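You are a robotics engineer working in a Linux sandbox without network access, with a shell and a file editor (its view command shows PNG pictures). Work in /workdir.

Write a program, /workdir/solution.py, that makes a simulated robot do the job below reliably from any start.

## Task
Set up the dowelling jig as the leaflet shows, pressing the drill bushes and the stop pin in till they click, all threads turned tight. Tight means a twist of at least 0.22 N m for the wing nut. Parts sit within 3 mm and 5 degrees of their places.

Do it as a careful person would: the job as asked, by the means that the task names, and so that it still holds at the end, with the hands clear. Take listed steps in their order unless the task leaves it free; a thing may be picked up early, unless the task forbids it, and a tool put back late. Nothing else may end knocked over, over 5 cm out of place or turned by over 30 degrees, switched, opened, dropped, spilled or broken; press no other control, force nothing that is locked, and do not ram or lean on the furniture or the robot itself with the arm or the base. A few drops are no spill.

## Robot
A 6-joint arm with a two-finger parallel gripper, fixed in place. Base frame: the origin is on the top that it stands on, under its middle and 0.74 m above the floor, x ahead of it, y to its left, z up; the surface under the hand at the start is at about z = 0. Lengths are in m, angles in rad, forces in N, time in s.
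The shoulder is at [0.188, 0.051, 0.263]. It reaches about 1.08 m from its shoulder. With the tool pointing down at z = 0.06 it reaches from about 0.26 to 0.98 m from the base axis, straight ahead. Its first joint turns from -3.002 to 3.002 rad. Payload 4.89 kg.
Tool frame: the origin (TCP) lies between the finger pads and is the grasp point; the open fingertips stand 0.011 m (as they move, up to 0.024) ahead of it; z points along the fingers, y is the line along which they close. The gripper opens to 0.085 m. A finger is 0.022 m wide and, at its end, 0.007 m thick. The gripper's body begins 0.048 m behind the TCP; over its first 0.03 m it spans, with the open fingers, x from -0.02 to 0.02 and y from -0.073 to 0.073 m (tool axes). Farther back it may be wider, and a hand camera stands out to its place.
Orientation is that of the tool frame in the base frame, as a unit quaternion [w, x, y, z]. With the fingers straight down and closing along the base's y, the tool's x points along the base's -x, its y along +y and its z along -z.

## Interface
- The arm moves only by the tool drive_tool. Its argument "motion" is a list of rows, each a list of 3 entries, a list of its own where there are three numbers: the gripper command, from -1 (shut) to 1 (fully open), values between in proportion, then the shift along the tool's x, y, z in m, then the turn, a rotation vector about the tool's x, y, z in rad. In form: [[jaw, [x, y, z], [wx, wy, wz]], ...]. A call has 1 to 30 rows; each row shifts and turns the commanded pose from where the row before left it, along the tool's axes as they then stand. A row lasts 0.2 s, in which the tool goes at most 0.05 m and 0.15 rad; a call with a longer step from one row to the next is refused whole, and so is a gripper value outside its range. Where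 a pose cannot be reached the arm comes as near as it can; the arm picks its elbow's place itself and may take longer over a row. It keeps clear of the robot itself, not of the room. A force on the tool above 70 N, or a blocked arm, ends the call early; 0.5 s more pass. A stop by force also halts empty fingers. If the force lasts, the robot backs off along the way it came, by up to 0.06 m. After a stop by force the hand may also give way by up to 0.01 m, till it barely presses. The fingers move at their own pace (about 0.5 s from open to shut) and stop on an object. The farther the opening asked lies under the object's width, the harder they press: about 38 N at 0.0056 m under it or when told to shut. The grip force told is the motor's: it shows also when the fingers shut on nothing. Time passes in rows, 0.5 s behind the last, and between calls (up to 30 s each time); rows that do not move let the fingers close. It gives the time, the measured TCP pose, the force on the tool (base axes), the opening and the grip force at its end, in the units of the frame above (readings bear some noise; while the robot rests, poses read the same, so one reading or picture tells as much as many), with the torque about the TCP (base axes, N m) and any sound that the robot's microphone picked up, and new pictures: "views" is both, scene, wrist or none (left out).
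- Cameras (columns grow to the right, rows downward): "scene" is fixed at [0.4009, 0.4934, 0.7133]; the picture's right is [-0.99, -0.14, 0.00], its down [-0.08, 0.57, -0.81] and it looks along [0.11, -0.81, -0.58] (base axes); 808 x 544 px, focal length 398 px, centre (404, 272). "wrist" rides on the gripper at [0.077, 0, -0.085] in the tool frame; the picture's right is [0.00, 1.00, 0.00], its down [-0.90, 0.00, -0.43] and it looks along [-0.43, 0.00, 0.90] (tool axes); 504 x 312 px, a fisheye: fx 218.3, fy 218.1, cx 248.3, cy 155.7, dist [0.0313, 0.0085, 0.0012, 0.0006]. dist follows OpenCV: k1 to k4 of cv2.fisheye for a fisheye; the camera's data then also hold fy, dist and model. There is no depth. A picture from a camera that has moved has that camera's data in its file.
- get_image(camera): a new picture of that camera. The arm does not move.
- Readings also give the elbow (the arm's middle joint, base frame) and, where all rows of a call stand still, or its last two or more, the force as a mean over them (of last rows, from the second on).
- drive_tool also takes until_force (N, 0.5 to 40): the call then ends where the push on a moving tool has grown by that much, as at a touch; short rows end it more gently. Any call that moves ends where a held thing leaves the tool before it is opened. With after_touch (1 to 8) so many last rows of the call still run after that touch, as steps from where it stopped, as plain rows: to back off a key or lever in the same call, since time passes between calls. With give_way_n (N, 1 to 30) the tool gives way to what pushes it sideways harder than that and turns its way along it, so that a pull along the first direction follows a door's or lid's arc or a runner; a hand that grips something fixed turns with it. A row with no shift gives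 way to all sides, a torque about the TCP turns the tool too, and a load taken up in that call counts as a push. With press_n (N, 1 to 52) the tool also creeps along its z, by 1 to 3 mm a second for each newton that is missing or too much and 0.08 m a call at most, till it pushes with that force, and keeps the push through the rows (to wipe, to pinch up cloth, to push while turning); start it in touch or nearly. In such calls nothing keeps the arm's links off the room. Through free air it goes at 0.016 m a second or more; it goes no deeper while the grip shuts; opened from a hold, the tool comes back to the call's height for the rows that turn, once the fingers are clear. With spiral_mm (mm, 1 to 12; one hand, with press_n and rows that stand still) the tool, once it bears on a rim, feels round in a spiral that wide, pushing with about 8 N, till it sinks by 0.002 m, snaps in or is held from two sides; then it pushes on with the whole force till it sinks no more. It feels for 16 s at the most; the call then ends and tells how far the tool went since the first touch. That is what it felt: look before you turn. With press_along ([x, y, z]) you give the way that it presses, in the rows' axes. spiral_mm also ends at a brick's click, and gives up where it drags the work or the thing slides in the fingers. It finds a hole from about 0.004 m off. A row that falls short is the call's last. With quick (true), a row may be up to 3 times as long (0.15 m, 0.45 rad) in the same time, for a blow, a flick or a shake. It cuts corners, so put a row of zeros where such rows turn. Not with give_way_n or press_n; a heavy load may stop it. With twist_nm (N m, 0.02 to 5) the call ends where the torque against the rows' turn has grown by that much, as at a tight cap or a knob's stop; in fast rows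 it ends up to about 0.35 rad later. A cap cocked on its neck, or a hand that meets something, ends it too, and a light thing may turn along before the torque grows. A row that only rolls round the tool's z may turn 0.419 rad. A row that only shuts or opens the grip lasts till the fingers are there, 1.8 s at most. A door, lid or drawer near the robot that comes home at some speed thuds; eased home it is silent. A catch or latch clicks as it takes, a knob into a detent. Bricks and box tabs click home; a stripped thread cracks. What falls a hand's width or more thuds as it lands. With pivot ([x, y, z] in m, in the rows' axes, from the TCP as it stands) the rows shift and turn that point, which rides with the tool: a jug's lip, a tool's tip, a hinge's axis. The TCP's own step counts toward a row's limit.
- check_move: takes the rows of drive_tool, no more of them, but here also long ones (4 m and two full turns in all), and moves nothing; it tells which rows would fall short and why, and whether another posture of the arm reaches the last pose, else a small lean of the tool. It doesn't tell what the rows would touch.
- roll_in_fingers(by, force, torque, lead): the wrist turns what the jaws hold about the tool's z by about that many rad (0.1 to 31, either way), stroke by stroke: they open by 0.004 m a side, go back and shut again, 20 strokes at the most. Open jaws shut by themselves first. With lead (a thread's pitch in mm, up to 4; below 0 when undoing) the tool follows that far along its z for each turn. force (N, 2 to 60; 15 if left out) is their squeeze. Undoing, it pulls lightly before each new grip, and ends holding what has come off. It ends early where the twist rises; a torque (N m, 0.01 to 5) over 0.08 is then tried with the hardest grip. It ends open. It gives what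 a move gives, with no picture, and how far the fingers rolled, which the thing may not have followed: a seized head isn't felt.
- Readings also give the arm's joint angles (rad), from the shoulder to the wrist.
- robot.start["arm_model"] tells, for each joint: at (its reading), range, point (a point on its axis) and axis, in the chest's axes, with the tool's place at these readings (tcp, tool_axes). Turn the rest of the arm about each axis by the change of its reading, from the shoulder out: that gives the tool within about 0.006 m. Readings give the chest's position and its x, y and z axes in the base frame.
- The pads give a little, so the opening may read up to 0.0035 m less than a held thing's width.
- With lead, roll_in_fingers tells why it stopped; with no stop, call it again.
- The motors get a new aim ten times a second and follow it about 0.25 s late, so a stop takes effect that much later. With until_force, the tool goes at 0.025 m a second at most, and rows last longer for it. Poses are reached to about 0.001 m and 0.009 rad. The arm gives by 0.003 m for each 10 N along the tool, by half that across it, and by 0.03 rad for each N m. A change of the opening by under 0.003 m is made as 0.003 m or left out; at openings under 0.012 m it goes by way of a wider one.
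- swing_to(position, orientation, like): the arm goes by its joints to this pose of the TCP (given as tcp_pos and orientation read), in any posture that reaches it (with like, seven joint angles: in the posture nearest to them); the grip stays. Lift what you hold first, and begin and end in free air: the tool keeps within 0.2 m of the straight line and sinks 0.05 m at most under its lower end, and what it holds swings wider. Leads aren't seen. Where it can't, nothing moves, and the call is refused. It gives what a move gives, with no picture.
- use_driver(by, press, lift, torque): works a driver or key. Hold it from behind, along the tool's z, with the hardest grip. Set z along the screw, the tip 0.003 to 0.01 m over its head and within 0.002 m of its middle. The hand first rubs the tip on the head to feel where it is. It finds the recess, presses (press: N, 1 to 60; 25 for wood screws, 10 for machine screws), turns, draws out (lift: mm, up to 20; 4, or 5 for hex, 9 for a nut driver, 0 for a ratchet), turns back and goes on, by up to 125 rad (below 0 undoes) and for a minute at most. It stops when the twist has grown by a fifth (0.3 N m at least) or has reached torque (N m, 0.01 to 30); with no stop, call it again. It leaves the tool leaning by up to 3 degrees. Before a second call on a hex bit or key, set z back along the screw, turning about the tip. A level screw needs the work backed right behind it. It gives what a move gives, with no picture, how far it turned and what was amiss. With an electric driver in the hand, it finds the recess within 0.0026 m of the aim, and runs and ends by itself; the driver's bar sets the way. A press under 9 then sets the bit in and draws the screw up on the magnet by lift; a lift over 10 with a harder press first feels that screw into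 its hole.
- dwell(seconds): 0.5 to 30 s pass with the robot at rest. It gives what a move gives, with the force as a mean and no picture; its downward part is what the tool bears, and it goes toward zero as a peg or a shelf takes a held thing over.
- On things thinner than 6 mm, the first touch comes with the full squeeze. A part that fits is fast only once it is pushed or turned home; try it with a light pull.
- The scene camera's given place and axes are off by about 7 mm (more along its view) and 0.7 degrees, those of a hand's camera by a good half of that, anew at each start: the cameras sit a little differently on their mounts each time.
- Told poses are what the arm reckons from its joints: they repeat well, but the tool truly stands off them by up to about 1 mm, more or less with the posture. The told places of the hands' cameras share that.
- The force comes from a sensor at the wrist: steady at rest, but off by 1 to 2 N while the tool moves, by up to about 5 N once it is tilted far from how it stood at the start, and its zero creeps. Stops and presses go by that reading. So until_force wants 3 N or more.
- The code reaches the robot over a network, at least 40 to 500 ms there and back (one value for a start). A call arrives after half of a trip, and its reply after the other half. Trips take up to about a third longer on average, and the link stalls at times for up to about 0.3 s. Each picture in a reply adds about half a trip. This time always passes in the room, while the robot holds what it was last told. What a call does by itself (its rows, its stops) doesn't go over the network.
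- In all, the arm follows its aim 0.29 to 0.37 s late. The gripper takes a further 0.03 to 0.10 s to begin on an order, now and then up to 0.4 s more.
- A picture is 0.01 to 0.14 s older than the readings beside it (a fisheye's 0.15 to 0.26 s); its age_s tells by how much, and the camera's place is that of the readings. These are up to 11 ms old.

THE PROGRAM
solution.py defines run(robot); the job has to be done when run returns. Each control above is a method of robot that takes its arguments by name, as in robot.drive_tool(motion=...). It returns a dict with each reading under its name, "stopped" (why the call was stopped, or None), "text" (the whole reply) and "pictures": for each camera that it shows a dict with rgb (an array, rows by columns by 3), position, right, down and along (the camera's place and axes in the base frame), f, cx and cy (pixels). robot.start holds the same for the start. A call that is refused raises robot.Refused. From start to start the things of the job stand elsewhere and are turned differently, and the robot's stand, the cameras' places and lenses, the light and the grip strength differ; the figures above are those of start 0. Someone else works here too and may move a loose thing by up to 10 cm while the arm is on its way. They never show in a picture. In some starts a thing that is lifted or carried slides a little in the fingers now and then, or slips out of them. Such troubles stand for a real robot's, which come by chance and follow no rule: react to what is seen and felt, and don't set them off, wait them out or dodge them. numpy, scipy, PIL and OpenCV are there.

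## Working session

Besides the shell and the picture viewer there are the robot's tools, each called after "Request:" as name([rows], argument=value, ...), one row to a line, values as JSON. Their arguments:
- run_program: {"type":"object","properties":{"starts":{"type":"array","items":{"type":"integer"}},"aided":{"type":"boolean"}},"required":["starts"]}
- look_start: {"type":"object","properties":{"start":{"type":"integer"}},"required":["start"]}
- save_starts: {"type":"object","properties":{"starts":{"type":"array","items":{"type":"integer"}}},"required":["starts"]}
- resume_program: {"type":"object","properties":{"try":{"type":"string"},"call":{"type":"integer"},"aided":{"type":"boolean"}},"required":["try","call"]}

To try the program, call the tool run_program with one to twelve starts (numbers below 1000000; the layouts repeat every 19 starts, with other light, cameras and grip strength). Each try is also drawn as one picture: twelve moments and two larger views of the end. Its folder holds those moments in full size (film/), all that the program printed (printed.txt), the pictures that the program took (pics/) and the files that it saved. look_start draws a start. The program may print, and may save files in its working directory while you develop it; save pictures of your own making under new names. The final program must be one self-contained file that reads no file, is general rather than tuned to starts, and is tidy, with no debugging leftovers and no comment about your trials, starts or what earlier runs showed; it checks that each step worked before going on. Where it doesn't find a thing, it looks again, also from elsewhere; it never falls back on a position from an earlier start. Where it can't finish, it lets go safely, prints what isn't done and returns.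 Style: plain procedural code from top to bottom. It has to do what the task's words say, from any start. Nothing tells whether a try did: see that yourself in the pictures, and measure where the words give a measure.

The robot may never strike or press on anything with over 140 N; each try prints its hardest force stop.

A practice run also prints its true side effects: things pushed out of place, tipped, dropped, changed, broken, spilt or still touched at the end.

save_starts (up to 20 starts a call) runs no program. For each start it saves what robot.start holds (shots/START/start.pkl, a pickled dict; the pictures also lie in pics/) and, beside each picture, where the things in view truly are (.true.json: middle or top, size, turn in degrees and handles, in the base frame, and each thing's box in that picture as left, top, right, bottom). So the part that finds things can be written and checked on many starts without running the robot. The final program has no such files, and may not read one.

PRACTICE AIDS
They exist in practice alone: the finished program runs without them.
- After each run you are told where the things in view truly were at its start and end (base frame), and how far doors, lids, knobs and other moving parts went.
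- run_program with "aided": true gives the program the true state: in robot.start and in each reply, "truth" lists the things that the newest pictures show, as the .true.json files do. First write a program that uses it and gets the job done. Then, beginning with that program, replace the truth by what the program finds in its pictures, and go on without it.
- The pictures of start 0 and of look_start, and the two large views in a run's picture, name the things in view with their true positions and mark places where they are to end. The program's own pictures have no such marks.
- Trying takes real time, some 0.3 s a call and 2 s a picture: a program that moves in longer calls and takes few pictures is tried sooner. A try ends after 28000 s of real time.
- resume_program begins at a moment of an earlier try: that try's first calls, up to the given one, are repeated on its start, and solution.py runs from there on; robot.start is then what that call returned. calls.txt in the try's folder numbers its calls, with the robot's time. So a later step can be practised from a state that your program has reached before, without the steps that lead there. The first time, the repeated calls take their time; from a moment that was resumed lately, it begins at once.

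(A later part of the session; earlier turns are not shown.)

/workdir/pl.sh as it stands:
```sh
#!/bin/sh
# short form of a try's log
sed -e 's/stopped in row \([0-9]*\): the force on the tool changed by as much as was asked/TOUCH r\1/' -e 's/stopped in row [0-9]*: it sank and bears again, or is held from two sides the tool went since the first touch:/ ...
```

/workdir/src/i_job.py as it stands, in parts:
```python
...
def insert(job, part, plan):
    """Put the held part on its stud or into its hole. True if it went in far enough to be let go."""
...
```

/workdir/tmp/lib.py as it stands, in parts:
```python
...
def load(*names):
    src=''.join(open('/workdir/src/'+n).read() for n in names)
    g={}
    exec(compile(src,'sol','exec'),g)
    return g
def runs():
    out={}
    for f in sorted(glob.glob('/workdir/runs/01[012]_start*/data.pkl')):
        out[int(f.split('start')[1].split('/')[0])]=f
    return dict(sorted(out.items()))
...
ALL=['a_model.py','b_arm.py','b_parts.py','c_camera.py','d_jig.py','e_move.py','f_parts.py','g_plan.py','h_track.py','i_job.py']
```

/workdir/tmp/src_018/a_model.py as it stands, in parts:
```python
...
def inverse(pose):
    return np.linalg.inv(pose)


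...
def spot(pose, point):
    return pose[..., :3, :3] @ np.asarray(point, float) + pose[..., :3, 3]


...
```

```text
truly, at the start (base frame, m): jig riser middle [0.375, -0.068, 0.012], turned 80.0 degrees; jig riser middle [0.406, -0.135, 0.012], turned -69.0 degrees; guide bar middle [0.563, -0.542, 0.011], turned 153.0 degrees; red drill bush middle [0.491, -0.366, 0.012], turned 132.0 degrees; yellow drill bush middle [0.83, -0.441, 0.013], turned -151.0 degrees; blue drill bush middle [0.791, -0.351, 0.016], turned 85.0 degrees; stop pin middle [0.776, -0.6, 0.009], turned 165.0 degrees; wing nut middle [0.34, -0.23, 0.009], turned 85.0 degrees; wing nut middle [0.416, -0.245, 0.009], turned 17.0 degrees; jig leaflet middle [0.706, -0.015, 0.133], turned -34.0 degrees
truly, at the end (base frame, m): jig riser middle [0.68, -0.325, 0.03], turned -66.0 degrees; guide bar middle [0.602, -0.247, 0.053], turned -45.0 degrees; red drill bush middle [0.568, -0.213, 0.06], turned -91.0 degrees; yellow drill bush middle [0.602, -0.247, 0.06], turned -75.0 degrees; blue drill bush middle [0.636, -0.281, 0.06], turned 88.0 degrees; stop pin middle [0.52, -0.244, 0.023], turned -75.0 degrees; wing nut middle [0.68, -0.324, 0.075], turned 66.0 degrees; wing nut middle [0.525, -0.168, 0.075], turned 0.0 degrees; jig leaflet middle [0.706, -0.015, 0.133], turned -34.0 degrees
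as much as was asked
 588   967s    . {'press_n': 15} z 100.1 F [-4.4, 3.0, 12.6] Tz -0.01 w 0.0 q 0.12  heard: snap
 590   972s   press_home blue bush True J[48. 24. 60.] tilt 0 | err [0.3 0.3 0. ] true tilt 0 
 590   972s  fit blue bush True J[48. 24. 60.] tilt 0 | err [0.3 0.3 0. ] true tilt 0 
 590   972s  > fit stop pin
 600   984s   inspect stop pin True J[ 373.2 -103.     9. ] tilt 90 | err [-0.2 -0.8  0. ] true tilt 90 sc 0.43
 600   984s   plan_grasp stop pin direct False hold 0 tilt 15/105 open 12  
 611   999s   pick stop pin True J[ 372.9 -102.9   69.2] tilt 90 | err [-0.3 -0.4  0.2] true tilt 90 sc 0.43
 616  1003s    carried True J[  -0.2 -200.    69.2] tilt 90 | err [0.6 0.3 0.2] true tilt 90
 618  1004s    . {'until_force': 4} z 29.0 F [-2.1, -0.2, 1.5] Tz 0.01 w 18.0 q 2.56 stopped in row 12: the force on the tool changed by as much as was asked
 621  1012s   set_down stop pin None J[  -0.  -200.4    8.9] tilt 90 | err [ 1.4  1.9 -0.1] true tilt 90 
 631  1024s   inspect stop pin True J[   1.1 -202.8    9. ] tilt 90 | err [ 0.5 -0.6  0. ] true tilt 90 sc 0.46
 631  1024s   plan_grasp stop pin direct True hold 0 tilt 30/60 open 12  
 640  1036s    . {'until_force': 5} z 25.9 F [1.5, -0.1, 0.0] Tz 0.04 w 30.4 q 2.74 stopped in row 19: the force on the tool changed by as much as was asked
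 643  1045s   pick stop pin True J[   1.3 -202.9   69. ] tilt 90 | err [ 0.6 -0.8 -0. ] true tilt 90 sc 0.44
 648  1052s    carried True J[-60.2 -32.9  52.4] tilt 0 | err [-0.4 -0.2  0.4] true tilt 1
 650  1053s    . {'until_force': 5} z 51.9 F [2.1, -0.4, -1.9] Tz 0.21 w 18.0 q 0.31 stopped in row 9: the force on the tool changed by as much as was asked
 651  1055s    . {'press_n': 8, 'spiral_mm': 4} z 45.9 F [-8.6, -2.7, 5.6] Tz 0.35 w 17.6 q 0.28  the tool went since the first touch: [-0.0001, 0.0024, -0.0052]
 651  1073s   insert stop pin True J[-61.7 -30.9  28.6] tilt 1 | err [0.  1.2 0.6] true tilt 4 
 659  1084s    . {'until_force': 4} z 71.5 F [-0.8, -0.7, 0.5] Tz -0.03 w 0.0 q 0.04 stopped in row 20: the force on the tool changed by as much as was asked
 660  1088s    . {'press_n': 15} z 70.4 F [-2.6, -1.8, 13.4] Tz -0.01 w 0.0 q 0.04 
 661  1090s    . {'press_n': 28} z 65.9 F [-3.7, -2.0, 19.9] Tz -0.03 w 0.0 q 0.04  heard: snap
 663  1094s   press_home stop pin True J[-60. -33.  23.] tilt 0 | err [-0.3 -0.5  0. ] true tilt 1 
 663  1094s  fit stop pin True J[-60. -33.  23.] tilt 0 | err [-0.3 -0.5  0. ] true tilt 1 
The jig is set up.
real 1612 s

start 32: the program ran to its end; ended at 1450 s after 993 calls; force stops 0; side effects: none; picture: runs/021_start32/film.png
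truly, at the start (base frame, m): jig riser middle [0.334, 0.104, 0.012], turned -155.0 degrees; jig riser middle [0.408, -0.162, 0.012], turned -179.0 degrees; guide bar middle [0.486, -0.371, 0.011], turned -50.0 degrees; red drill bush middle [0.647, -0.459, 0.012], turned 36.0 degrees; yellow drill bush middle [0.648, -0.098, 0.013], turned 77.0 degrees; blue drill bush middle [0.849, -0.318, 0.016], turned 117.0 degrees; stop pin middle [0.751, -0.512, 0.009], turned -70.0 degrees; wing nut middle [0.283, -0.264, 0.009], turned -67.0 degrees; wing nut middle [0.483, 0.018, 0.009], turned -78.0 degrees
truly, at the end (base frame, m): jig riser middle [0.681, -0.253, 0.03], turned -126.0 degrees; jig riser middle [0.525, -0.097, 0.03], turned -162.0 degrees; guide bar middle [0.603, -0.176, 0.053], turned -45.0 degrees; red drill bush middle [0.569, -0.142, 0.06], turned -74.0 degrees; yellow drill bush middle [0.603, -0.176, 0.06], turned -117.0 degrees; blue drill bush middle [0.637, -0.21, 0.06], turned 106.0 degrees; stop pin middle [0.519, -0.173, 0.023], turned -56.0 degrees; wing nut middle [0.68, -0.253, 0.075], turned 55.0 degrees; wing nut middle [0.525, -0.098, 0.075], turned 4.0 degrees; jig leaflet middle [0.793, 0.008, 0.133], turned -36.0 degrees
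] Tz 0.0 w 0.0 q -0.11 
 762  1146s    . {'press_n': 40} z 71.0 F [-7.3, 6.3, 40.4] Tz 0.05 w 0.0 q -0.11 
 763  1148s    . {'press_n': 52} z 70.7 F [-9.6, 8.4, 50.6] Tz 0.06 w 0.0 q -0.11 
 764  1149s    . {'press_n': 52} z 70.7 F [-11.0, 10.0, 51.8] Tz 0.07 w 0.0 q -0.12 
 766  1154s   press_home stop pin False J[-60. -33.  23.] tilt 0 | err [-1.5  1.3 -5. ] true tilt 6 
 781  1171s   inspect stop pin False J[-60. -33.  23.] tilt 0 | err [-1.5  1.3 -5. ] true tilt 6 sc 0.32
 796  1184s   candidates stop pin 3  
 806  1204s   inspect stop pin False no pose sc 0.17
 811  1210s   inspect stop pin False no pose sc 0.03
 826  1225s   inspect stop pin False no pose sc 0.33
 867  1268s   candidates stop pin 0  
 944  1360s   candidates stop pin 2  
 944  1360s    travel failed [598.46 233.12  87.61] [ 0.31  0.58  2.07  2.96  1.9  -1.27]
 944  1360s    travel failed [576.89 241.42  67.33] [ 0.42  0.66  2.07  3.01  2.11 -1.73]
 944  1360s    travel failed [571.41 227.69  76.18] [ 0.32  0.61  2.2   3.24  1.91 -1.81]
 949  1381s   inspect stop pin False no pose sc 0.07
 961  1395s   inspect stop pin True J[-62.  -32.1  26.1] tilt 24 | err [-2.3  3.3 -1.9] true tilt 6 sc 0.41
 961  1395s   plan_grasp stop pin direct True hold 0 tilt 13/15 open 12  
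 972  1411s   pick stop pin True J[-61.6 -33.   85.9] tilt 24 | err [-2.6  2.4 -2.1] true tilt 11 sc 0.42
 977  1414s    carried True J[-59.7 -32.9  52.7] tilt 0 | err [-2.2  0.1 -3.3] true tilt 17
 979  1415s    . {'until_force': 5} z 59.8 F [0.0, -1.1, 1.6] Tz 0.03 w 17.6 q -0.71 stopped in row 9: the force on the tool changed by as much as was asked
 980  1417s    . {'press_n': 8, 'spiral_mm': 4} z 53.2 F [-0.6, -0.9, 2.1] Tz 0.01 w 17.6 q -0.68 stopped in row 6: it sank and bears again, or is held from two sides the tool went since the first touch: [-0.0038, 0.0002, -0.0065]
 980  1428s   insert stop pin True J[-62.5 -35.7  27.5] tilt 0 | err [-1.2  0.2 -3.5] true tilt 8 
 988  1438s    . {'until_force': 4} z 74.0 F [-0.5, -0.4, 1.0] Tz -0.01 w 0.0 q -0.11 stopped in row 18: the force on the tool changed by as much as was asked
 989  1442s    . {'press_n': 15} z 72.1 F [0.4, 0.1, 12.7] Tz 0.0 w 0.0 q -0.11 
 990  1444s    . {'press_n': 28} z 66.4 F [2.8, 0.2, 18.9] Tz 0.0 w 0.0 q -0.11  heard: snap
 992  1448s   press_home stop pin True J[-60. -33.  23.] tilt 0 | err [ 0.5  0.3 -0. ] true tilt 3 
 992  1448s  fit stop pin True J[-60. -33.  23.] tilt 0 | err [ 0.5  0.3 -0. ] true tilt 3 
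The jig is set up.
real 2014 s

start 33: the program ran to its end; ended at 1336 s after 760 calls; force stops 0; side effects: none; picture: runs/021_start33/film.png
truly, at the start (base frame, m): jig riser middle [1.026, -0.184, 0.012], turned 68.0 degrees; jig riser middle [0.861, -0.256, 0.012], turned -137.0 degrees; guide bar middle [0.654, -0.007, 0.011], turned -2.0 degrees; red drill bush middle [0.591, -0.096, 0.012], turned -68.0 degrees; yellow drill bush middle [0.405, -0.437, 0.013], turned -135.0 degrees; blue drill bush middle [0.361, -0.349, 0.016], turned -41.0 degrees; stop pin middle [0.482, -0.083, 0.009], turned -99.0 degrees; wing nut middle [0.94, -0.291, 0.009], turned 167.0 degrees; wing nut middle [0.629, -0.152, 0.009], turned -169.0 degrees
truly, at the end (base frame, m): jig riser middle [0.709, -0.252, 0.03], turned 52.0 degrees; jig riser middle [0.49, -0.252, 0.03], turned -139.0 degrees; guide bar middle [0.599, -0.252, 0.053], turned 180.0 degrees; red drill bush middle [0.647, -0.252, 0.06], turned 56.0 degrees; yellow drill bush middle [0.599, -0.252, 0.06], turned 121.0 degrees; blue drill bush middle [0.551, -0.251, 0.06], turned -21.0 degrees; stop pin middle [0.66, -0.195, 0.023], turned 29.0 degrees; wing nut middle [0.49, -0.252, 0.075], turned -173.0 degrees; wing nut middle [0.71, -0.252, 0.075], turned 94.0 degrees; jig leaflet middle [0.719, -0.49, 0.133], turned -171.0 degrees
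spect blue bush True J[238.5 121.5  16. ] tilt 0 | err [-0.2 -0.   0. ] true tilt 0 sc 0.5
 686  1205s   plan_grasp blue bush direct True hold 0 tilt 0/0 open 12  
 697  1227s   pick blue bush True J[238.4 121.3  76. ] tilt 0 | err [-0.2  0.2  0. ] true tilt 0 sc 0.52
 704  1232s    carried True J[48.5 23.5 96.1] tilt 0 | err [-0.2 -0.1  0.1] true tilt 0
 706  1237s   insert blue bush True J[48.4 23.7 63.2] tilt 0 | err [-0.1 -0.3  0.2] true tilt 0 
 714  1249s    . {'until_force': 4} z 101.2 F [-0.2, -0.6, 0.8] Tz 0.01 w 0.0 q 0.07 stopped in row 22: the force on the tool changed by as much as was asked
 715  1254s    . {'press_n': 15} z 100.1 F [-3.1, 2.0, 13.4] Tz 0.0 w 0.0 q 0.07  heard: snap
 717  1260s   press_home blue bush True J[48. 24. 60.] tilt 0 | err [ 0.3 -0.7  0. ] true tilt 0 
 717  1260s  fit blue bush True J[48. 24. 60.] tilt 0 | err [ 0.3 -0.7  0. ] true tilt 0 
 717  1260s  > fit stop pin
 727  1270s   inspect stop pin True J[ 117.4 -145.2    9. ] tilt 90 | err [0.  0.6 0. ] true tilt 90 sc 0.42
 727  1270s   plan_grasp stop pin direct True hold 0 tilt 30/60 open 12  
 736  1280s    . {'until_force': 5} z 26.1 F [0.1, 0.6, 1.3] Tz 0.02 w 30.5 q 1.54 stopped in row 19: the force on the tool changed by as much as was asked
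 739  1289s   pick stop pin True J[ 118.  -144.7   69.2] tilt 90 | err [0.5 0.1 0.2] true tilt 90 sc 0.39
 744  1296s    carried True J[-60.2 -32.9  52.9] tilt 0 | err [-0.4  0.2  0.9] true tilt 0
 746  1297s    . {'until_force': 5} z 50.8 F [-0.4, 0.8, -2.9] Tz 0.25 w 18.1 q -0.47 stopped in row 9: the force on the tool changed by as much as was asked
 747  1300s    . {'press_n': 8, 'spiral_mm': 4} z 46.0 F [-1.1, 0.0, -3.1] Tz 0.26 w 18.1 q -0.44 stopped in row 6: it sank and bears again, or is held from two sides the tool went since the first touch: [0.0007, 0.001, -0.005]
 747  1310s   insert stop pin True J[-60.4 -33.4  28.7] tilt 1 | err [-0.2  0.7  0.7] true tilt 1 
 755  1323s    . {'until_force': 4} z 71.1 F [-0.2, -0.5, 0.3] Tz 0.02 w 0.0 q 0.52 stopped in row 20: the force on the tool changed by as much as was asked
 756  1328s    . {'press_n': 15} z 70.2 F [-1.2, -0.3, 13.0] Tz 0.02 w 0.0 q 0.52 
 757  1329s    . {'press_n': 28} z 65.8 F [-7.9, 1.8, 28.1] Tz 0.02 w 0.0 q 0.52  heard: snap
 759  1335s   press_home stop pin True J[-60. -33.  23.] tilt 0 | err [-0.6  0.2  0. ] true tilt 0 
 759  1335s  fit stop pin True J[-60. -33.  23.] tilt 0 | err [-0.6  0.2  0. ] true tilt 0 
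The jig is set up.
real 1949 s
```

```bash
cd /workdir
./pl.sh 021_start28 160 | grep -v "\. {} z" | grep -A12 "> fit wing" | head -14; ./pl.sh 021_start28 | grep block; ./pl.sh 021_start32 160 | grep -A14 "> fit stop"; for s in 20 22 24 25 26 27 28 29 30 31 32 33; do ./pl.sh 021_start$s | grep " block"; done
```

```text
 177   259s  > fit wing nut
 187   271s   inspect wing nut True J[-40.  104.9   9. ] tilt 90 | err [0.5 0.4 0. ] tt 90 dyaw 0.9 sc 0.64
 187   271s   plan_grasp wing nut direct False hold 9 tilt 15/76 open 12  
 199   294s   pick wing nut False J[-40.5 104.8  68.6] tilt 90 | err [-13.    1.5  57.6] tt 0 dyaw 88.4 sc 0.61
 212   308s   inspect wing nut True J[-54.3 106.3  11. ] tilt 0 | err [0.8 0.1 0. ] tt 0 dyaw -0.2 sc 0.6
 212   308s   plan_grasp wing nut direct True hold 2 tilt 8/8 open 12  
 221   321s    . {uf: 5} z 37.1 F [-0.9, -0.7, 1.1] Tz -0.02 w 52.0 q 0.47 TOUCH r16
 224   329s   pick wing nut False J[-54.2 106.3  11. ] tilt 0 | err [0.7 0.1 0. ] tt 0 dyaw 0.0 sc 0.59
 234   344s   inspect wing nut True J[-54.2 105.9  11. ] tilt 0 | err [0.7 0.5 0. ] tt 0 dyaw -0.2 sc 0.51
 234   344s   plan_grasp wing nut direct True hold 2 tilt 8/8 open 12  
 243   357s    . {uf: 5} z 37.3 F [-0.2, -1.4, 1.2] Tz -0.02 w 52.0 q -2.66 TOUCH r15
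 246   365s   pick wing nut False J[-54.2 105.9  11. ] tilt 0 | err [0.7 0.5 0. ] tt 0 dyaw -0.2 sc 0.51
 256   377s   inspect wing nut True J[-54.1 106.   11. ] tilt 0 | err [0.6 0.4 0. ] tt 0 dyaw 0.4 sc 0.52
  37    44s  block [259.   -28.99] leaflet err [ 7.2  28.97] yaw -1.1
 719  1073s  > fit stop pin
 729  1087s   inspect stop pin True J[ 343.4 -107.8    9. ] tilt 90 | err [-0.5  0.2  0. ] tt 90 sc 0.44
 729  1087s   plan_grasp stop pin direct True hold 0 tilt 30/60 open 12  
 738  1098s    . {uf: 5} z 25.8 F [-1.0, -0.4, 1.9] Tz 0.04 w 29.5 q 0.46 TOUCH r19
 741  1106s   pick stop pin True J[ 343.5 -107.8   68.6] tilt 90 | err [-0.4 -0.9 -0.4] tt 90 sc 0.43
 748  1113s    carried True J[-60.2 -32.6  53.2] tilt 0 | err [-0.4 -0.3  0.2] tt 5
 750  1114s    . {uf: 5} z 53.0 F [2.1, -5.0, 0.3] Tz 0.09 w 18.1 q 0.24 TOUCH r8
 751  1116s    . {pn: 8 sp: 4} z 45.3 F [-0.2, -2.9, 2.5] Tz 0.02 w 17.6 q 0.23 SANK [0.0015, -0.0013, -0.0057]
 751  1128s   insert stop pin True J[-58.  -33.5  28.3] tilt 3 | err [0.5 0.5 0.3] tt 7 
 759  1139s    . {uf: 4} z 71.7 F [-0.6, -1.2, 1.2] Tz 0.02 w 0.0 q -0.11 TOUCH r19
 760  1144s    . {pn: 15} z 71.4 F [-3.7, 1.5, 16.8] Tz 0.02 w 0.0 q -0.11 
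 761  1145s    . {pn: 28} z 71.2 F [-6.1, 3.0, 27.4] Tz 0.0 w 0.0 q -0.11 
 762  1146s    . {pn: 40} z 71.0 F [-7.3, 6.3, 40.4] Tz 0.05 w 0.0 q -0.11 
 763  1148s    . {pn: 52} z 70.7 F [-9.6, 8.4, 50.6] Tz 0.06 w 0.0 q -0.11 
 764  1149s    . {pn: 52} z 70.7 F [-11.0, 10.0, 51.8] Tz 0.07 w 0.0 q -0.12 
  37    48s  block [260.1  -27.16] leaflet err [20.84 18.83] yaw 0.6
  36    41s  block [258.69 -28.52] leaflet err [24.42 14.52] yaw -0.1
  37    48s  block [259.   -28.99] leaflet err [-1.49 32.45] yaw -0.7
  37    51s  block [259.   -28.95] leaflet err [29.59 -0.5 ] yaw 0.4
   9     6s   . {} z 313.4 F [-0.3, -0.2, 1.0] Tz -0.01 w 85.2 q -1.30 stopped in row 26: the arm was blocked (hand on something outside)
  11    14s   . {} z 313.8 F [0.0, -0.7, -0.2] Tz -0.02 w 85.2 q -1.35 stopped in row 3: the arm was blocked
  13    16s   . {} z 313.8 F [0.3, -1.2, 0.4] Tz -0.02 w 85.2 q -1.32 stopped in row 3: the arm was blocked (hand on something outside)
  15    18s   . {} z 314.1 F [0.0, -0.5, 0.3] Tz -0.02 w 85.2 q -1.26 stopped in row 3: the arm was blocked (hand on something outside)
  17    19s   . {} z 314.6 F [0.7, -0.2, 0.2] Tz -0.04 w 85.2 q -1.26 stopped in row 2: the arm was blocked (hand on something outside)
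  19    20s   . {} z 315.4 F [0.4, -0.6, 0.6] Tz -0.04 w 85.2 q -1.27 stopped in row 2: the arm was blocked
  21    22s   . {} z 316.5 F [0.6, -0.4, 0.3] Tz -0.04 w 85.2 q -1.25 stopped in row 2: the arm was blocked
  23    23s   . {} z 320.8 F [-0.8, -0.8, 0.6] Tz 0.0 w 85.2 q -1.21 stopped in row 3: the arm was blocked
  25    26s   . {} z 317.4 F [0.0, -0.5, -0.1] Tz -0.01 w 85.2 q -1.26 stopped in row 3: the arm was blocked (hand on something outside)
  27    28s   . {} z 312.1 F [0.2, -0.5, 0.3] Tz -0.02 w 85.2 q -1.12 stopped in row 4: the arm was blocked (hand on something outside)
  29    30s   . {} z 300.5 F [0.6, 0.2, 0.7] Tz -0.01 w 85.2 q -0.53 stopped in row 7: the arm was blocked (hand on something outside)
  31    34s   . {} z 298.1 F [0.5, -0.3, 0.4] Tz 0.0 w 85.2 q -0.96 stopped in row 6: the arm was blocked
  33    36s   . {} z 300.2 F [0.1, 0.0, 0.2] Tz -0.01 w 85.2 q -0.99 stopped in row 2: the arm was blocked (hand on something outside)
  35    38s   . {} z 319.5 F [0.5, -0.3, 0.1] Tz -0.03 w 85.2 q -0.94 stopped in row 3: the arm was blocked
  37    40s   . {} z 320.4 F [0.4, -0.1, 0.1] Tz -0.02 w 85.2 q -0.99 stopped in row 3: the arm was blocked (hand on something outside)
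  39    41s   . {} z 322.0 F [0.5, -0.4, -0.5] Tz -0.02 w 85.2 q -0.97 stopped in row 2: the arm was blocked (hand on something outside)
  77    96s  block [261.   -28.97] leaflet err [  2.77 -29.36] yaw -0.7
  38    45s  block [261.52 -28.58] leaflet err [-16.   -22.53] yaw -0.8
  37    44s  block [259.   -28.99] leaflet err [ 7.2  28.97] yaw -1.1
  36    50s  block [259.   -29.05] leaflet err [ 0.93 29.97] yaw 0.0
  37    49s  block [259.   -28.95] leaflet err [ 3.67 26.56] yaw 1.0
  37    43s  block [258.68 -28.61] leaflet err [-16.45 -26.56] yaw 0.8
  38    44s  block [258.68 -28.63] leaflet err [-15.78 -22.83] yaw -0.2
  36    46s  block [259.   -29.01] leaflet err [-4.33 31.03] yaw -0.0
```

```bash
cd /workdir && for s in 20 22 24 25 26 27 29 31 32 33; do echo "== $s"; ./pl.sh 021_start$s 135 | grep -E "False|None J|failed|CHK|REFUSED|left the|out of" | grep -v -E "direct False|set_down|map_parts" | head -12; done
```

```text
== 20
 314   583s    . {} z 91.3 F [0.1, -0.4, -0.2] Tz -0.01 w 23.9 q -0.84 stopped in row 1: the held thing left the tool
 418   808s    . {} z 91.2 F [0.6, -0.6, 0.7] Tz 0.01 w 23.9 q 0.62 stopped in row 1: the held thing left the tool
== 22
 135   203s    . {} z 90.3 F [-0.1, -0.1, -0.4] Tz -0.02 w 0.0 q 2.04 stopped in row 4: the held thing left the tool
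 135   204s   pick riser False J[-246.8   80.1   71.9] tilt 0 | err [ 3.4  0.7 59.9] tt 0 sc 0.53
 230   352s    . {} z 85.1 F [-0.2, -0.5, -0.3] Tz -0.01 w 0.0 q 2.48 stopped in row 4: the held thing left the tool
 230   354s   pick wing nut False J[-246.1 -192.2   68.1] tilt 90 | err [22.2 -6.1 57.1] tt 0 dyaw -2.9 sc 0.53
 243   370s   inspect wing nut False J[-246.1 -192.2   68.1] tilt 90 | err [22.2 -6.1 57.1] tt 0 dyaw -2.9 sc 0.18
 360   585s    . {} z 91.5 F [-0.1, -0.2, 0.4] Tz 0.01 w 24.0 q 1.22 stopped in row 1: the held thing left the tool
 467   801s    . {} z 91.9 F [-0.1, 0.1, 0.5] Tz 0.02 w 24.0 q -1.16 stopped in row 1: the held thing left the tool
 608   998s    . {} z 101.7 F [-0.6, 0.3, -0.1] Tz -0.01 w 0.0 q 1.42 stopped in row 4: the held thing left the tool
 608  1000s   pick blue bush False J[ 241.7 -215.6   75.6] tilt 0 | err [19.7  0.4 63.6] tt 72 sc 0.51
== 24
 286   518s    . {} z 91.8 F [-0.2, 0.3, 0.4] Tz -0.01 w 23.9 q -0.62 stopped in row 3: the held thing left the tool
 299   539s    . {} z 92.0 F [0.3, 0.2, 0.6] Tz 0.01 w 23.9 q -0.49 stopped in row 1: the held thing left the tool
 405   770s    . {} z 91.6 F [1.0, 0.2, 1.5] Tz 0.0 w 23.6 q 0.05 stopped in row 1: the held thing left the tool
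 455   855s    travel failed [ 402.86 -438.5    83.42] [-1.22  0.63  1.68  1.88  1.42  1.41]
 472   882s   pick yellow bush False J[113.3 108.9  13. ] tilt 90 | err [-0.7  1.3  0. ] tt 90 sc 0.5
 495   916s   pick yellow bush False J[113.6 108.8  13. ] tilt 90 | err [-1.   1.5  0. ] tt 90 sc 0.49
 549   998s    travel failed [ 545.1  -318.29  115.1 ] [-1.08  0.78  1.48  1.36  0.94  0.44]
 552  1000s    . {} z 130.5 F [-0.3, 1.1, -2.0] Tz -0.03 w 0.0 q 0.26 stopped in row 16: the held thing left the tool
 552  1004s    travel failed [ 564.43 -310.27  115.1 ] [-0.71  1.08  0.86  0.9   1.73 -0.1 ]
 552  1004s    carried False held False
 552  1004s   insert yellow bush False J[-35.4 -59.8 106.9] tilt 36 | err [-87.1 -39.9  90.9] tt 180 
 560  1013s   inspect yellow bush False J[-35.4 -59.8 106.9] tilt 36 | err [-87.1 -39.9  90.9] tt 180 sc 0.07
== 25
  68    89s   CHK would fall short: row 8 (row 8: the arm would meet the robot's body; short by 0.006 m and 0.017 rad; no clear 
  69    89s   CHK would fall short: row 8 (row 8: the arm would meet the robot's body; short by 0.006 m and 0.017 rad; no clear 
  70    89s   CHK would fall short: row 8 (row 8: the arm would meet the robot's body; short by 0.006 m and 0.017 rad; no clear 
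  71    89s   CHK would fall short: row 8 (row 8: the arm would meet the robot's body; short by 0.006 m and 0.017 rad; no clear 
  71    89s   travel failed [ 124.88 -167.36  254.15] [-1.72 -1.14  2.65  1.74  1.76 -1.72]
 193   326s   inspect wing nut False J[-200.8 -129.7    7.5] tilt 123 | err [-64.   20.7  -1.5] tt 90 dyaw 6.0 sc 0.05
 349   640s    . {} z 91.2 F [-0.8, 0.2, 0.2] Tz 0.01 w 24.4 q 1.26 stopped in row 1: the held thing left the tool
 488   930s    . {} z 91.7 F [0.1, 0.2, 0.1] Tz -0.01 w 24.0 q -1.19 stopped in row 1: the held thing left the tool
== 26
   9    14s   travel failed [474.8  236.37 310.6 ] [ 0.34  0.05  1.87  1.84  1.78 -1.22]
  11    16s   travel failed [446.51 229.22 310.6 ] [ 0.35 -0.07  2.02  1.98  1.79 -1.75]
  13    18s   travel failed [502.88 228.42 310.6 ] [ 0.28  0.13  1.76  1.73  1.72 -0.76]
  15    19s   travel failed [523.22 207.49 310.6 ] [ 0.19  0.17  1.7   1.66  1.64 -0.33]
  17    20s   travel failed [474.8  236.37 345.6 ] [ 0.34  0.02  1.81  1.75  1.78 -1.22]
  19    22s   travel failed [446.51 229.22 345.6 ] [ 0.35 -0.1   1.95  1.89  1.79 -1.75]
  21    23s   travel failed [502.88 228.42 345.6 ] [ 0.28  0.11  1.69  1.64  1.72 -0.76]
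  23    26s   travel failed [523.22 207.49 345.6 ] [ 0.19  0.15  1.63  1.57  1.64 -0.33]
  25    28s   travel failed [474.8  232.74 293.55] [ 0.24 -0.01  1.97  1.96  1.59 -1.33]
  27    30s   travel failed [501.06 225.27 293.55] [ 0.21  0.05  1.92  1.95  1.59 -0.84]
  29    34s   travel failed [520.07 205.68 293.55] [ 0.15  0.07  1.9   1.94  1.58 -0.37]
  31    36s   travel failed [448.32 226.07 293.55] [ 0.24 -0.08  2.04  1.97  1.59 -1.86]
== 27
 319   527s    . {} z 91.1 F [-0.3, -0.2, 0.1] Tz 0.01 w 23.5 q -1.04 stopped in row 1: the held thing left the tool
 422   735s    . {} z 91.9 F [0.2, -0.8, -0.4] Tz 0.01 w 24.0 q -1.17 stopped in row 1: the held thing left the tool
== 29
 194   320s   pick wing nut False J[-329.9  108.9    9. ] tilt 90 | err [-3.7 68.   0. ] tt 90 dyaw 15.9 sc 0.02
 199   326s   inspect wing nut False J[-329.9  108.9    9. ] tilt 90 | err [-3.7 68.   0. ] tt 90 dyaw 15.9 sc 0.05
 234   379s   pick wing nut False J[-333.3  177.3    9. ] tilt 90 | err [-0.5 -0.5  0. ] tt 90 dyaw 2.5 sc 0.48
 252   409s   pick wing nut False J[-333.2  177.2    9. ] tilt 90 | err [-0.6 -0.4  0. ] tt 90 dyaw 3.3 sc 0.46
 428   762s    . {} z 91.6 F [-0.4, -1.0, 0.3] Tz 0.01 w 23.9 q -0.62 stopped in row 1: the held thing left the tool
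 537  1013s    . {} z 91.7 F [0.3, -0.1, -0.1] Tz 0.02 w 23.7 q -1.86 stopped in row 1: the held thing left the tool
== 31
 205   300s    . {} z 130.1 F [2.1, -0.1, -2.8] Tz 0.17 w 30.8 q 0.18 stopped in row 2: the held thing left the tool heard: thud
 205   301s    travel failed [ 520.87 -183.18  118.78] [-0.95  0.46  1.98  1.88  0.99 -2.43]
 205   301s    carried False held False
 205   301s   insert wing nut False J[-131.4 -106.9  115.2] tilt 90 | err [  1.9 -16.  103.2] tt 7 dyaw 19.9 
 315   512s    . {} z 91.5 F [-0.4, 0.6, -0.1] Tz -0.01 w 32.8 q 0.09 stopped in row 2: the held thing left the tool
 429   735s    . {} z 92.0 F [-1.5, 1.4, 0.6] Tz 0.39 w 23.2 q -1.12 stopped in row 3: the held thing left the tool
== 32
 101   147s   pick riser False J[-146.1 -105.    12. ] tilt 0 | err [10.7 75.7 -0. ] tt 0 sc 0.46
 106   151s   inspect riser False J[-146.1 -105.    12. ] tilt 0 | err [10.7 75.7 -0. ] tt 0 sc 0.06
 175   228s    . {} z 90.6 F [-0.4, 0.1, -0.4] Tz -0.02 w 0.0 q -0.32 stopped in row 4: the held thing left the tool
 175   230s   pick riser False J[-387.8   30.    71.7] tilt 0 | err [94.3 35.3 57.7] tt 1 sc 0.45
 183   238s   inspect riser False J[-387.8   30.    71.7] tilt 0 | err [89.3 36.3 59.7] tt 0 sc 0.02
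 290   373s    . {} z 96.5 F [0.6, -0.5, 0.1] Tz 0.06 w 0.0 q -0.26 stopped in row 9: the held thing left the tool
 290   375s    travel failed [ 524.64 -112.99  115.19] [-0.85  0.59  1.86  1.53  0.96  0.42]
 290   375s    carried False held False
 290   375s   insert wing nut False J[-181.6   59.9   79.4] tilt 65 | err [ 50.7 -32.9  70.4] tt 90 dyaw -37.6 
 298   383s   inspect wing nut False J[-181.6   59.9   79.4] tilt 65 | err [ 50.7 -32.9  70.4] tt 90 dyaw -37.6 sc 0.04
 421   607s    . {} z 91.4 F [-0.5, -0.8, 0.8] Tz 0.01 w 23.9 q 0.01 stopped in row 1: the held thing left the tool
 533   822s    . {} z 91.7 F [-0.4, -0.4, 0.9] Tz 0.01 w 26.0 q -0.84 stopped in row 3: the held thing left the tool
== 33
  91   145s   inspect riser False J[-426.   -44.5   12. ] tilt 0 | err [-0.6  0.4  0. ] tt 0 sc 0.31
 129   194s   pick riser False J[-425.9  -44.5   12. ] tilt 0 | err [13.3 62.4  0. ] tt 0 sc 0.5
 139   206s   inspect riser False J[-425.9  -44.5   12. ] tilt 0 | err [13.3 62.4  0. ] tt 0 sc 0.11
 159   228s   inspect riser False no pose sc 0.06
 164   234s   inspect riser False no pose sc 0.02
 374   618s    . {} z 91.4 F [-0.2, -0.9, 0.2] Tz 0.0 w 24.0 q -1.66 stopped in row 1: the held thing left the tool
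 507   888s    . {} z 91.5 F [-0.6, -0.6, 0.4] Tz 0.01 w 24.0 q -0.38 stopped in row 1: the held thing left the tool
 555   998s   press_home red bush False J[-45.9  20.5  72.9] tilt 0 | err [ 3.3  4.8 -0.1] tt 76 
 570  1017s   inspect red bush False J[-45.9  20.5  72.9] tilt 0 | err [ 3.3  4.8 -0.1] tt 76 sc 0.4
```

```bash
cd /workdir && f(){ ./pl.sh 021_start$1 140 | grep -v "\. {} z" | awk -v a=$2 -v b=$3 '$1>=a && $1<=b'; echo; }; f 33 510 640; f 29 200 300; f 24 440 545
```

```text
 519   905s   inspect red bush True J[   9.9 -134.    10.3] tilt 73 | err [-1.4  2.3 -1.7] tt 90 sc 0.46
 519   905s   plan_grasp red bush direct True hold 0 tilt 43/30 open 12  
 531   927s   pick red bush True J[   9.8 -133.4   69.8] tilt 73 | err [-0.4  1.7 -2.2] tt 90 sc 0.49
 538   936s    carried True J[-47.7  24.8  95.6] tilt 0 | err [ 2.1 -0.5  1.6] tt 17
 540   938s    . {uf: 5} z 104.0 F [0.9, 0.2, 2.5] Tz -0.02 w 24.0 q 2.45 TOUCH r7
 541   940s    . {pn: 8 sp: 4} z 101.7 F [-1.3, 1.0, 6.9] Tz -0.04 w 23.2 q 2.48  the tool went since the first touch: [0.0061, 0.004, -0.00
 544   960s    . {uf: 5} z 101.8 F [0.6, 0.1, 2.4] Tz -0.02 w 23.2 q 2.44 TOUCH r6
 545   962s    . {pn: 8 sp: 6} z 96.1 F [0.4, -0.2, 1.4] Tz 0.01 w 23.2 q 2.44 SANK [-0.0023, 0.0034, -0.0059]
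 545   976s   insert red bush True J[-45.9  20.5  72.9] tilt 0 | err [ 6.3 -0.2 -4.1] tt 53 
 553   990s    . {uf: 4} z 112.1 F [-0.2, 0.0, 0.7] Tz 0.01 w 0.0 q -0.10 TOUCH r17
 555   998s   press_home red bush False J[-45.9  20.5  72.9] tilt 0 | err [ 3.3  4.8 -0.1] tt 76 
 570  1017s   inspect red bush False J[-45.9  20.5  72.9] tilt 0 | err [ 3.3  4.8 -0.1] tt 76 sc 0.4
 585  1032s   candidates red bush 1  
 600  1053s   inspect red bush True J[-42.   26.3  71.1] tilt 79 | err [-0.6 -1.  -1.9] tt 76 sc 0.4
 600  1053s   plan_grasp red bush direct True hold 0 tilt 49/30 open 12  
 609  1064s    . {uf: 5} z 85.9 F [-0.8, 2.3, -4.5] Tz -0.03 w 36.5 q -0.33 TOUCH r19
 612  1072s   pick red bush True J[-41.4  26.2 131.3] tilt 80 | err [-0.3  0.1 -2.7] tt 76 sc 0.41
 617  1079s    carried True J[-48.4  23.9  96.1] tilt 0 | err [-2.3 -0.7 -0.9] tt 3
 619  1081s    . {uf: 5} z 101.8 F [-1.7, -0.6, -1.5] Tz 0.01 w 23.5 q 2.48 TOUCH r8
 620  1083s    . {pn: 8 sp: 4} z 90.4 F [-0.7, -1.2, -0.9] Tz 0.04 w 23.5 q 2.48 SANK [-0.001, -0.0003, -0.0114]
 620  1086s   insert red bush True J[-46.1  24.4  67.3] tilt 0 | err [-2.6 -0.1 -0.7] tt 3 
 628  1100s    . {uf: 4} z 101.2 F [0.0, 0.3, 0.8] Tz 0.01 w 0.0 q -0.09 TOUCH r22
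 629  1105s    . {pn: 15} z 100.1 F [-4.8, 2.5, 14.5] Tz 0.01 w 0.0 q -0.09  heard: snap
 631  1110s   press_home red bush True J[-48.  24.  60.] tilt 0 | err [0.3 0.3 0. ] tt 0 
 631  1110s  fit red bush True J[-48.  24.  60.] tilt 0 | err [0.3 0.3 0. ] tt 0 
 631  1110s  > fit yellow bush

 214   341s   candidates wing nut 1  
 227   365s   inspect wing nut True J[-333.3  177.3    9. ] tilt 90 | err [-0.5 -0.5  0. ] tt 90 dyaw 2.5 sc 0.58
 227   365s   plan_grasp wing nut direct False hold 6 tilt 30/90 open 12  
 234   379s   pick wing nut False J[-333.3  177.3    9. ] tilt 90 | err [-0.5 -0.5  0. ] tt 90 dyaw 2.5 sc 0.48
 247   400s   inspect wing nut True J[-333.2  177.2    9. ] tilt 90 | err [-0.6 -0.4  0. ] tt 90 dyaw 3.3 sc 0.54
 247   400s   plan_grasp wing nut direct False hold 6 tilt 30/90 open 12  
 252   409s   pick wing nut False J[-333.2  177.2    9. ] tilt 90 | err [-0.6 -0.4  0. ] tt 90 dyaw 3.3 sc 0.46
 262   426s   inspect wing nut True J[-334.   177.7    9. ] tilt 90 | err [ 0.2 -0.9 -0. ] tt 90 dyaw -0.8 sc 0.54
 262   426s   plan_grasp wing nut direct False hold 6 tilt 36/90 open 12  
 273   448s   pick wing nut True J[-333.9  177.4   66.3] tilt 90 | err [-5.9 -1.6  0.3] tt 92 dyaw 0.4 sc 0.6
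 278   453s    carried True J[  60.  -169.6   69.3] tilt 90 | err [-5.4 -2.   0.3] tt 91 dyaw 0.0
 280   455s    . {uf: 4} z 32.1 F [0.0, -0.8, 1.1] Tz 0.0 w 11.2 q 0.60 TOUCH r12
 283   464s   set_down wing nut None J[  60.3 -170.1   10. ] tilt 90 | err [-4.7 -2.5  1. ] tt 90 dyaw 0.1 
 293   478s   inspect wing nut True J[  55.3 -172.6    9. ] tilt 90 | err [ 0.3 -0.  -0. ] tt 90 dyaw -0.9 sc 0.46
 293   478s   plan_grasp wing nut direct False hold 2 tilt 0/90 open 12  

 446   838s    . {uf: 4} z 101.3 F [0.4, 0.2, 2.4] Tz 0.01 w 0.0 q 0.05 TOUCH r22
 447   843s    . {pn: 15} z 101.1 F [-0.1, 0.8, 15.0] Tz 0.01 w 0.0 q 0.05 
 448   844s    . {pn: 28} z 100.1 F [-3.2, 3.2, 26.7] Tz 0.02 w 0.0 q 0.06  heard: snap
 450   850s   press_home red bush True J[-48.  24.  60.] tilt 0 | err [-1.5  0.3 -0. ] tt 0 
 450   850s  fit red bush True J[-48.  24.  60.] tilt 0 | err [-1.5  0.3 -0. ] tt 0 
 450   850s  > fit yellow bush
 455   855s    travel failed [ 402.86 -438.5    83.42] [-1.22  0.63  1.68  1.88  1.42  1.41]
 460   862s   inspect yellow bush True J[113.3 108.8  13. ] tilt 90 | err [-0.7  1.5  0. ] tt 90 sc 0.5
 460   862s   plan_grasp yellow bush direct False hold 0 tilt 15/90 open 12  
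 469   873s    . {uf: 5} z 34.3 F [0.3, 0.9, 0.7] Tz -0.01 w 38.3 q 1.04 TOUCH r17
 472   882s   pick yellow bush False J[113.3 108.9  13. ] tilt 90 | err [-0.7  1.3  0. ] tt 90 sc 0.5
 482   891s   inspect yellow bush True J[113.5 109.   13. ] tilt 90 | err [-0.9  1.3  0. ] tt 90 sc 0.49
 482   891s   plan_grasp yellow bush direct False hold 0 tilt 15/90 open 12  
 492   907s    . {uf: 5} z 34.3 F [0.7, 1.2, 0.6] Tz 0.03 w 38.0 q -2.09 TOUCH r17
 495   916s   pick yellow bush False J[113.6 108.8  13. ] tilt 90 | err [-1.   1.5  0. ] tt 90 sc 0.49
 505   931s   inspect yellow bush True J[113.5 108.6  13. ] tilt 90 | err [-0.9  1.7  0. ] tt 90 sc 0.53
 505   931s   plan_grasp yellow bush direct False hold 6 tilt 0/90 open 12  
 516   950s   pick yellow bush True J[113.6 108.8  73.3] tilt 90 | err [-0.1  1.5  0.3] tt 89 sc 0.53
 523   957s    carried True J[ -60.2 -230.1   73.1] tilt 90 | err [-1.3  0.5  0.1] tt 89
 525   958s    . {uf: 4} z 29.9 F [1.0, 0.5, 1.3] Tz 0.01 w 36.0 q -0.06 TOUCH r12
 528   967s   set_down yellow bush None J[ -60.4 -229.9   12.6] tilt 90 | err [-2.1 -0.7 -0.4] tt 90 
 538   979s   inspect yellow bush True J[ -62.2 -230.7   13. ] tilt 90 | err [-0.3  0.   0. ] tt 90 sc 0.57
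 538   979s   plan_grasp yellow bush direct True hold 0 tilt 30/60 open 12  
```

View /workdir/runs/021_start26/film.png

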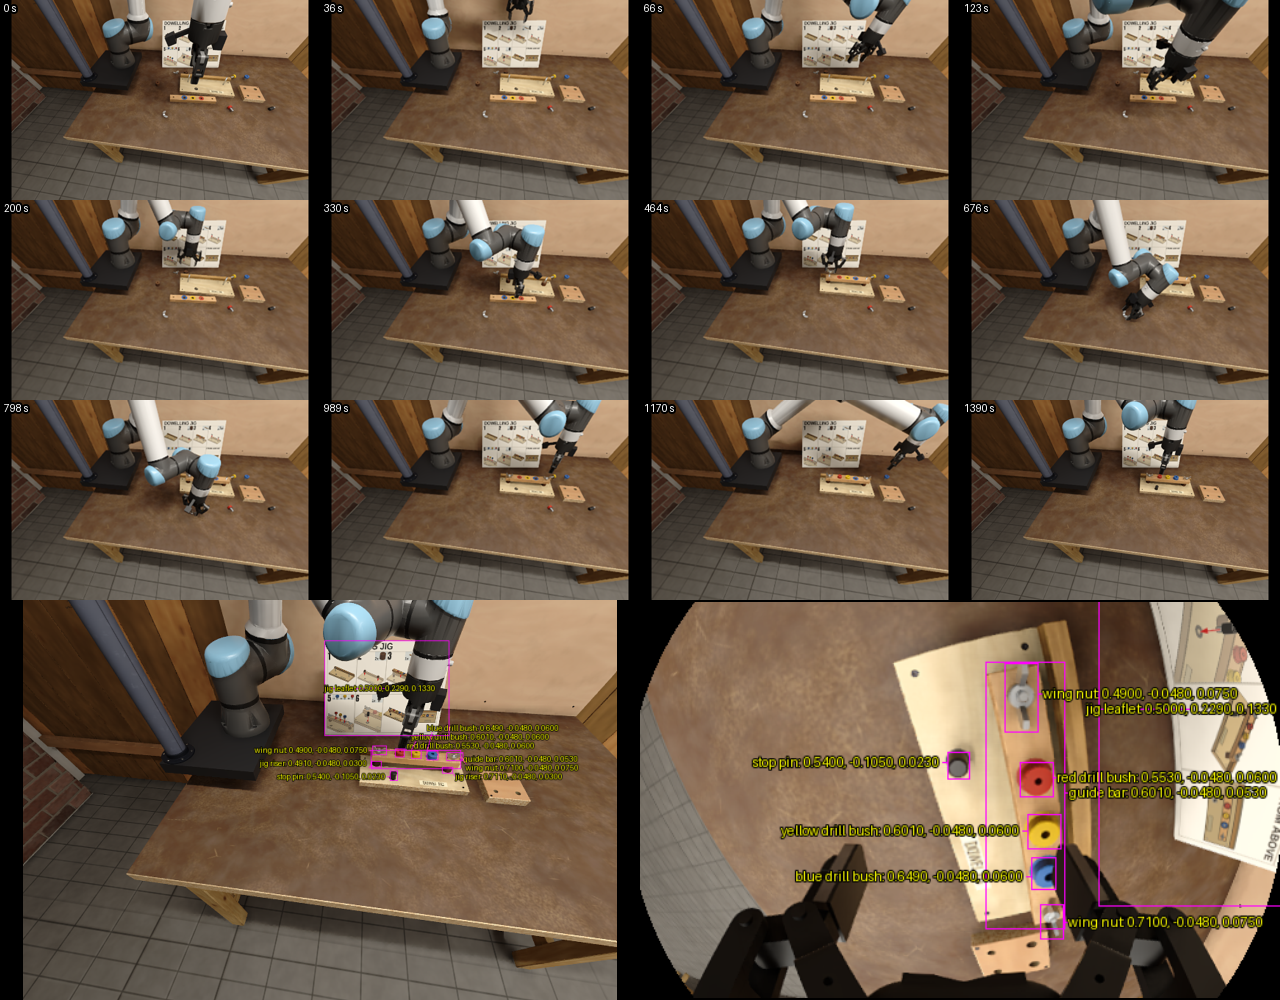

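Request:
save_starts(starts=[26,45,64,83,102,140,159,178,197,235,25,44,63,36,55,27,46,31,32,50])

```text
shots/26: start.pkl, pics/000_scene.true.json, pics/000_wrist.true.json
shots/45: start.pkl, pics/000_scene.true.json, pics/000_wrist.true.json
shots/64: start.pkl, pics/000_scene.true.json, pics/000_wrist.true.json
shots/83: start.pkl, pics/000_scene.true.json, pics/000_wrist.true.json
shots/102: start.pkl, pics/000_scene.true.json, pics/000_wrist.true.json
shots/140: start.pkl, pics/000_scene.true.json, pics/000_wrist.true.json
shots/159: start.pkl, pics/000_scene.true.json, pics/000_wrist.true.json
shots/178: start.pkl, pics/000_scene.true.json, pics/000_wrist.true.json
shots/197: start.pkl, pics/000_scene.true.json, pics/000_wrist.true.json
shots/235: start.pkl, pics/000_scene.true.json, pics/000_wrist.true.json
shots/25: start.pkl, pics/000_scene.true.json, pics/000_wrist.true.json
shots/44: start.pkl, pics/000_scene.true.json, pics/000_wrist.true.json
shots/63: start.pkl, pics/000_scene.true.json, pics/000_wrist.true.json
shots/36: start.pkl, pics/000_scene.true.json, pics/000_wrist.true.json
shots/55: start.pkl, pics/000_scene.true.json, pics/000_wrist.true.json
shots/27: start.pkl, pics/000_scene.true.json, pics/000_wrist.true.json
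shots/46: start.pkl, pics/000_scene.true.json, pics/000_wrist.true.json
shots/31: start.pkl, pics/000_scene.true.json, pics/000_wrist.true.json
shots/32: start.pkl, pics/000_scene.true.json, pics/000_wrist.true.json
shots/50: start.pkl, pics/000_scene.true.json, pics/000_wrist.true.json
```

```bash
cd /workdir && cat > tmp/t_j2.py <<'E'
import sys,os; sys.path.insert(0,'tmp')
from lib import *
g=load(*ALL); globals().update(g)
np.set_printoptions(precision=0,suppress=True,linewidth=200)
S=sorted(int(s) for s in os.listdir('shots'))
for L in range(19):
    jig=pickle.load(open(runs()[L],'rb'))['jig']; out=[]; J=inverse(jig)
    for s in [s for s in S if s%19==L][:5]:
        d=pickle.load(open(f'shots/{s}/start.pkl','rb'))
        out.append('%s'%(spot(J,d['tcp_pos'])*1000))
    print(L,'cam',spot(J,d['pictures']['scene']['position'])*1000,'base',J[:2,3]*1000,' '.join(out),flush=True)
print(d.keys())
E
python3 tmp/t_j2.py
```

```text
0 cam [ 145. -672.  713.] base [ 548. -180.] [180. 243. 318.] [130.  22. 305.] [279. 211. 314.]
1 cam [ 664. -461.  554.] base [600. 171.] [176. 270. 380.] [113. -38. 322.] [ 94. -59. 272.]
2 cam [324. 221. 552.] base [ 550. -276.] [273. 113. 345.] [  47. -204.  356.] [  -1. -240.  327.]
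3 cam [ 902. -438.  712.] base [600. 175.] [ 189. -233.  312.] [ 340. -276.  369.] [ 81.  25. 342.]
4 cam [ 146. -923.  553.] base [ 549. -279.] [  14. -273.  270.] [127.  18. 347.] [238.  42. 298.]
5 cam [494. 217. 555.] base [ 551. -278.] [158. 106. 328.] [174. 212. 325.] [  33. -143.  318.]
6 cam [  99. -228.  710.] base [600. 170.] [ 134. -269.  350.] [114.  75. 351.] [ 275. -257.  324.] [ 294. -200.  278.] [ 292. -205.  360.]
7 cam [-376. -423.  712.] base [-600.   72.] [-193. -343.  370.] [-141. -246.  303.] [ -7.  63. 328.] [-121.  100.  368.] [-201.  242.  338.]
8 cam [  63. -577.  720.] base [-551. -278.] [-247.  219.  362.] [-131.   75.  371.] [  22. -449.  277.] [-184.  147.  328.] [-378.  119.  288.]
9 cam [ 377. -671.  553.] base [ 600. -174.] [ 157. -422.  345.] [222. 147. 344.] [ 109. -250.  340.]
10 cam [200. 217. 711.] base [ 600. -279.] [ 176. -492.  291.] [ 82.  68. 354.] [  22. -270.  374.]
11 cam [544. 220. 553.] base [ 599. -279.] [206. 115. 356.] [257. -10. 294.] [199.  39. 362.]
12 cam [ 140. -401.  711.] base [-602. -225.] [-210.  128.  351.] [-286.  198.  320.] [ -36. -271.  370.] [-105. -324.  335.] [-58.  19. 338.]
13 cam [  66. -576.  553.] base [-550. -277.] [-222.  249.  282.] [  36. -238.  295.] [  62. -462.  271.] [-149.   62.  294.]
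14 cam [ 379. -721.  554.] base [ 600. -228.] [  3.  -0. 340.] [ 41. -61. 312.] [ 164. -144.  377.]
15 cam [544. 221. 553.] base [ 600. -278.] [253. 188. 366.] [ 105. -284.  336.] [112. -68. 303.]
16 cam [ 197. -622.  554.] base [ 600. -128.] [211. 155. 291.] [  30. -180.  334.] [108. 101. 278.]
17 cam [108. 193. 711.] base [ 600. -230.] [  63. -175.  311.] [  30. -453.  277.] [ 53.  39. 317.] [221. 153. 291.] [ -10. -440.  293.]
18 cam [150. 266. 552.] base [ 550. -230.] [178. 102. 300.] [ 128. -353.  358.] [  86. -405.  274.]
dict_keys(['stopped', 'text', 'time', 'tcp_pos', 'orientation', 'contact_force', 'ft_torque', 'width', 'grip_force', 'joint angles', 'elbow', 'chest position', 'chest axes', 'pictures', 'arm_model'])
```

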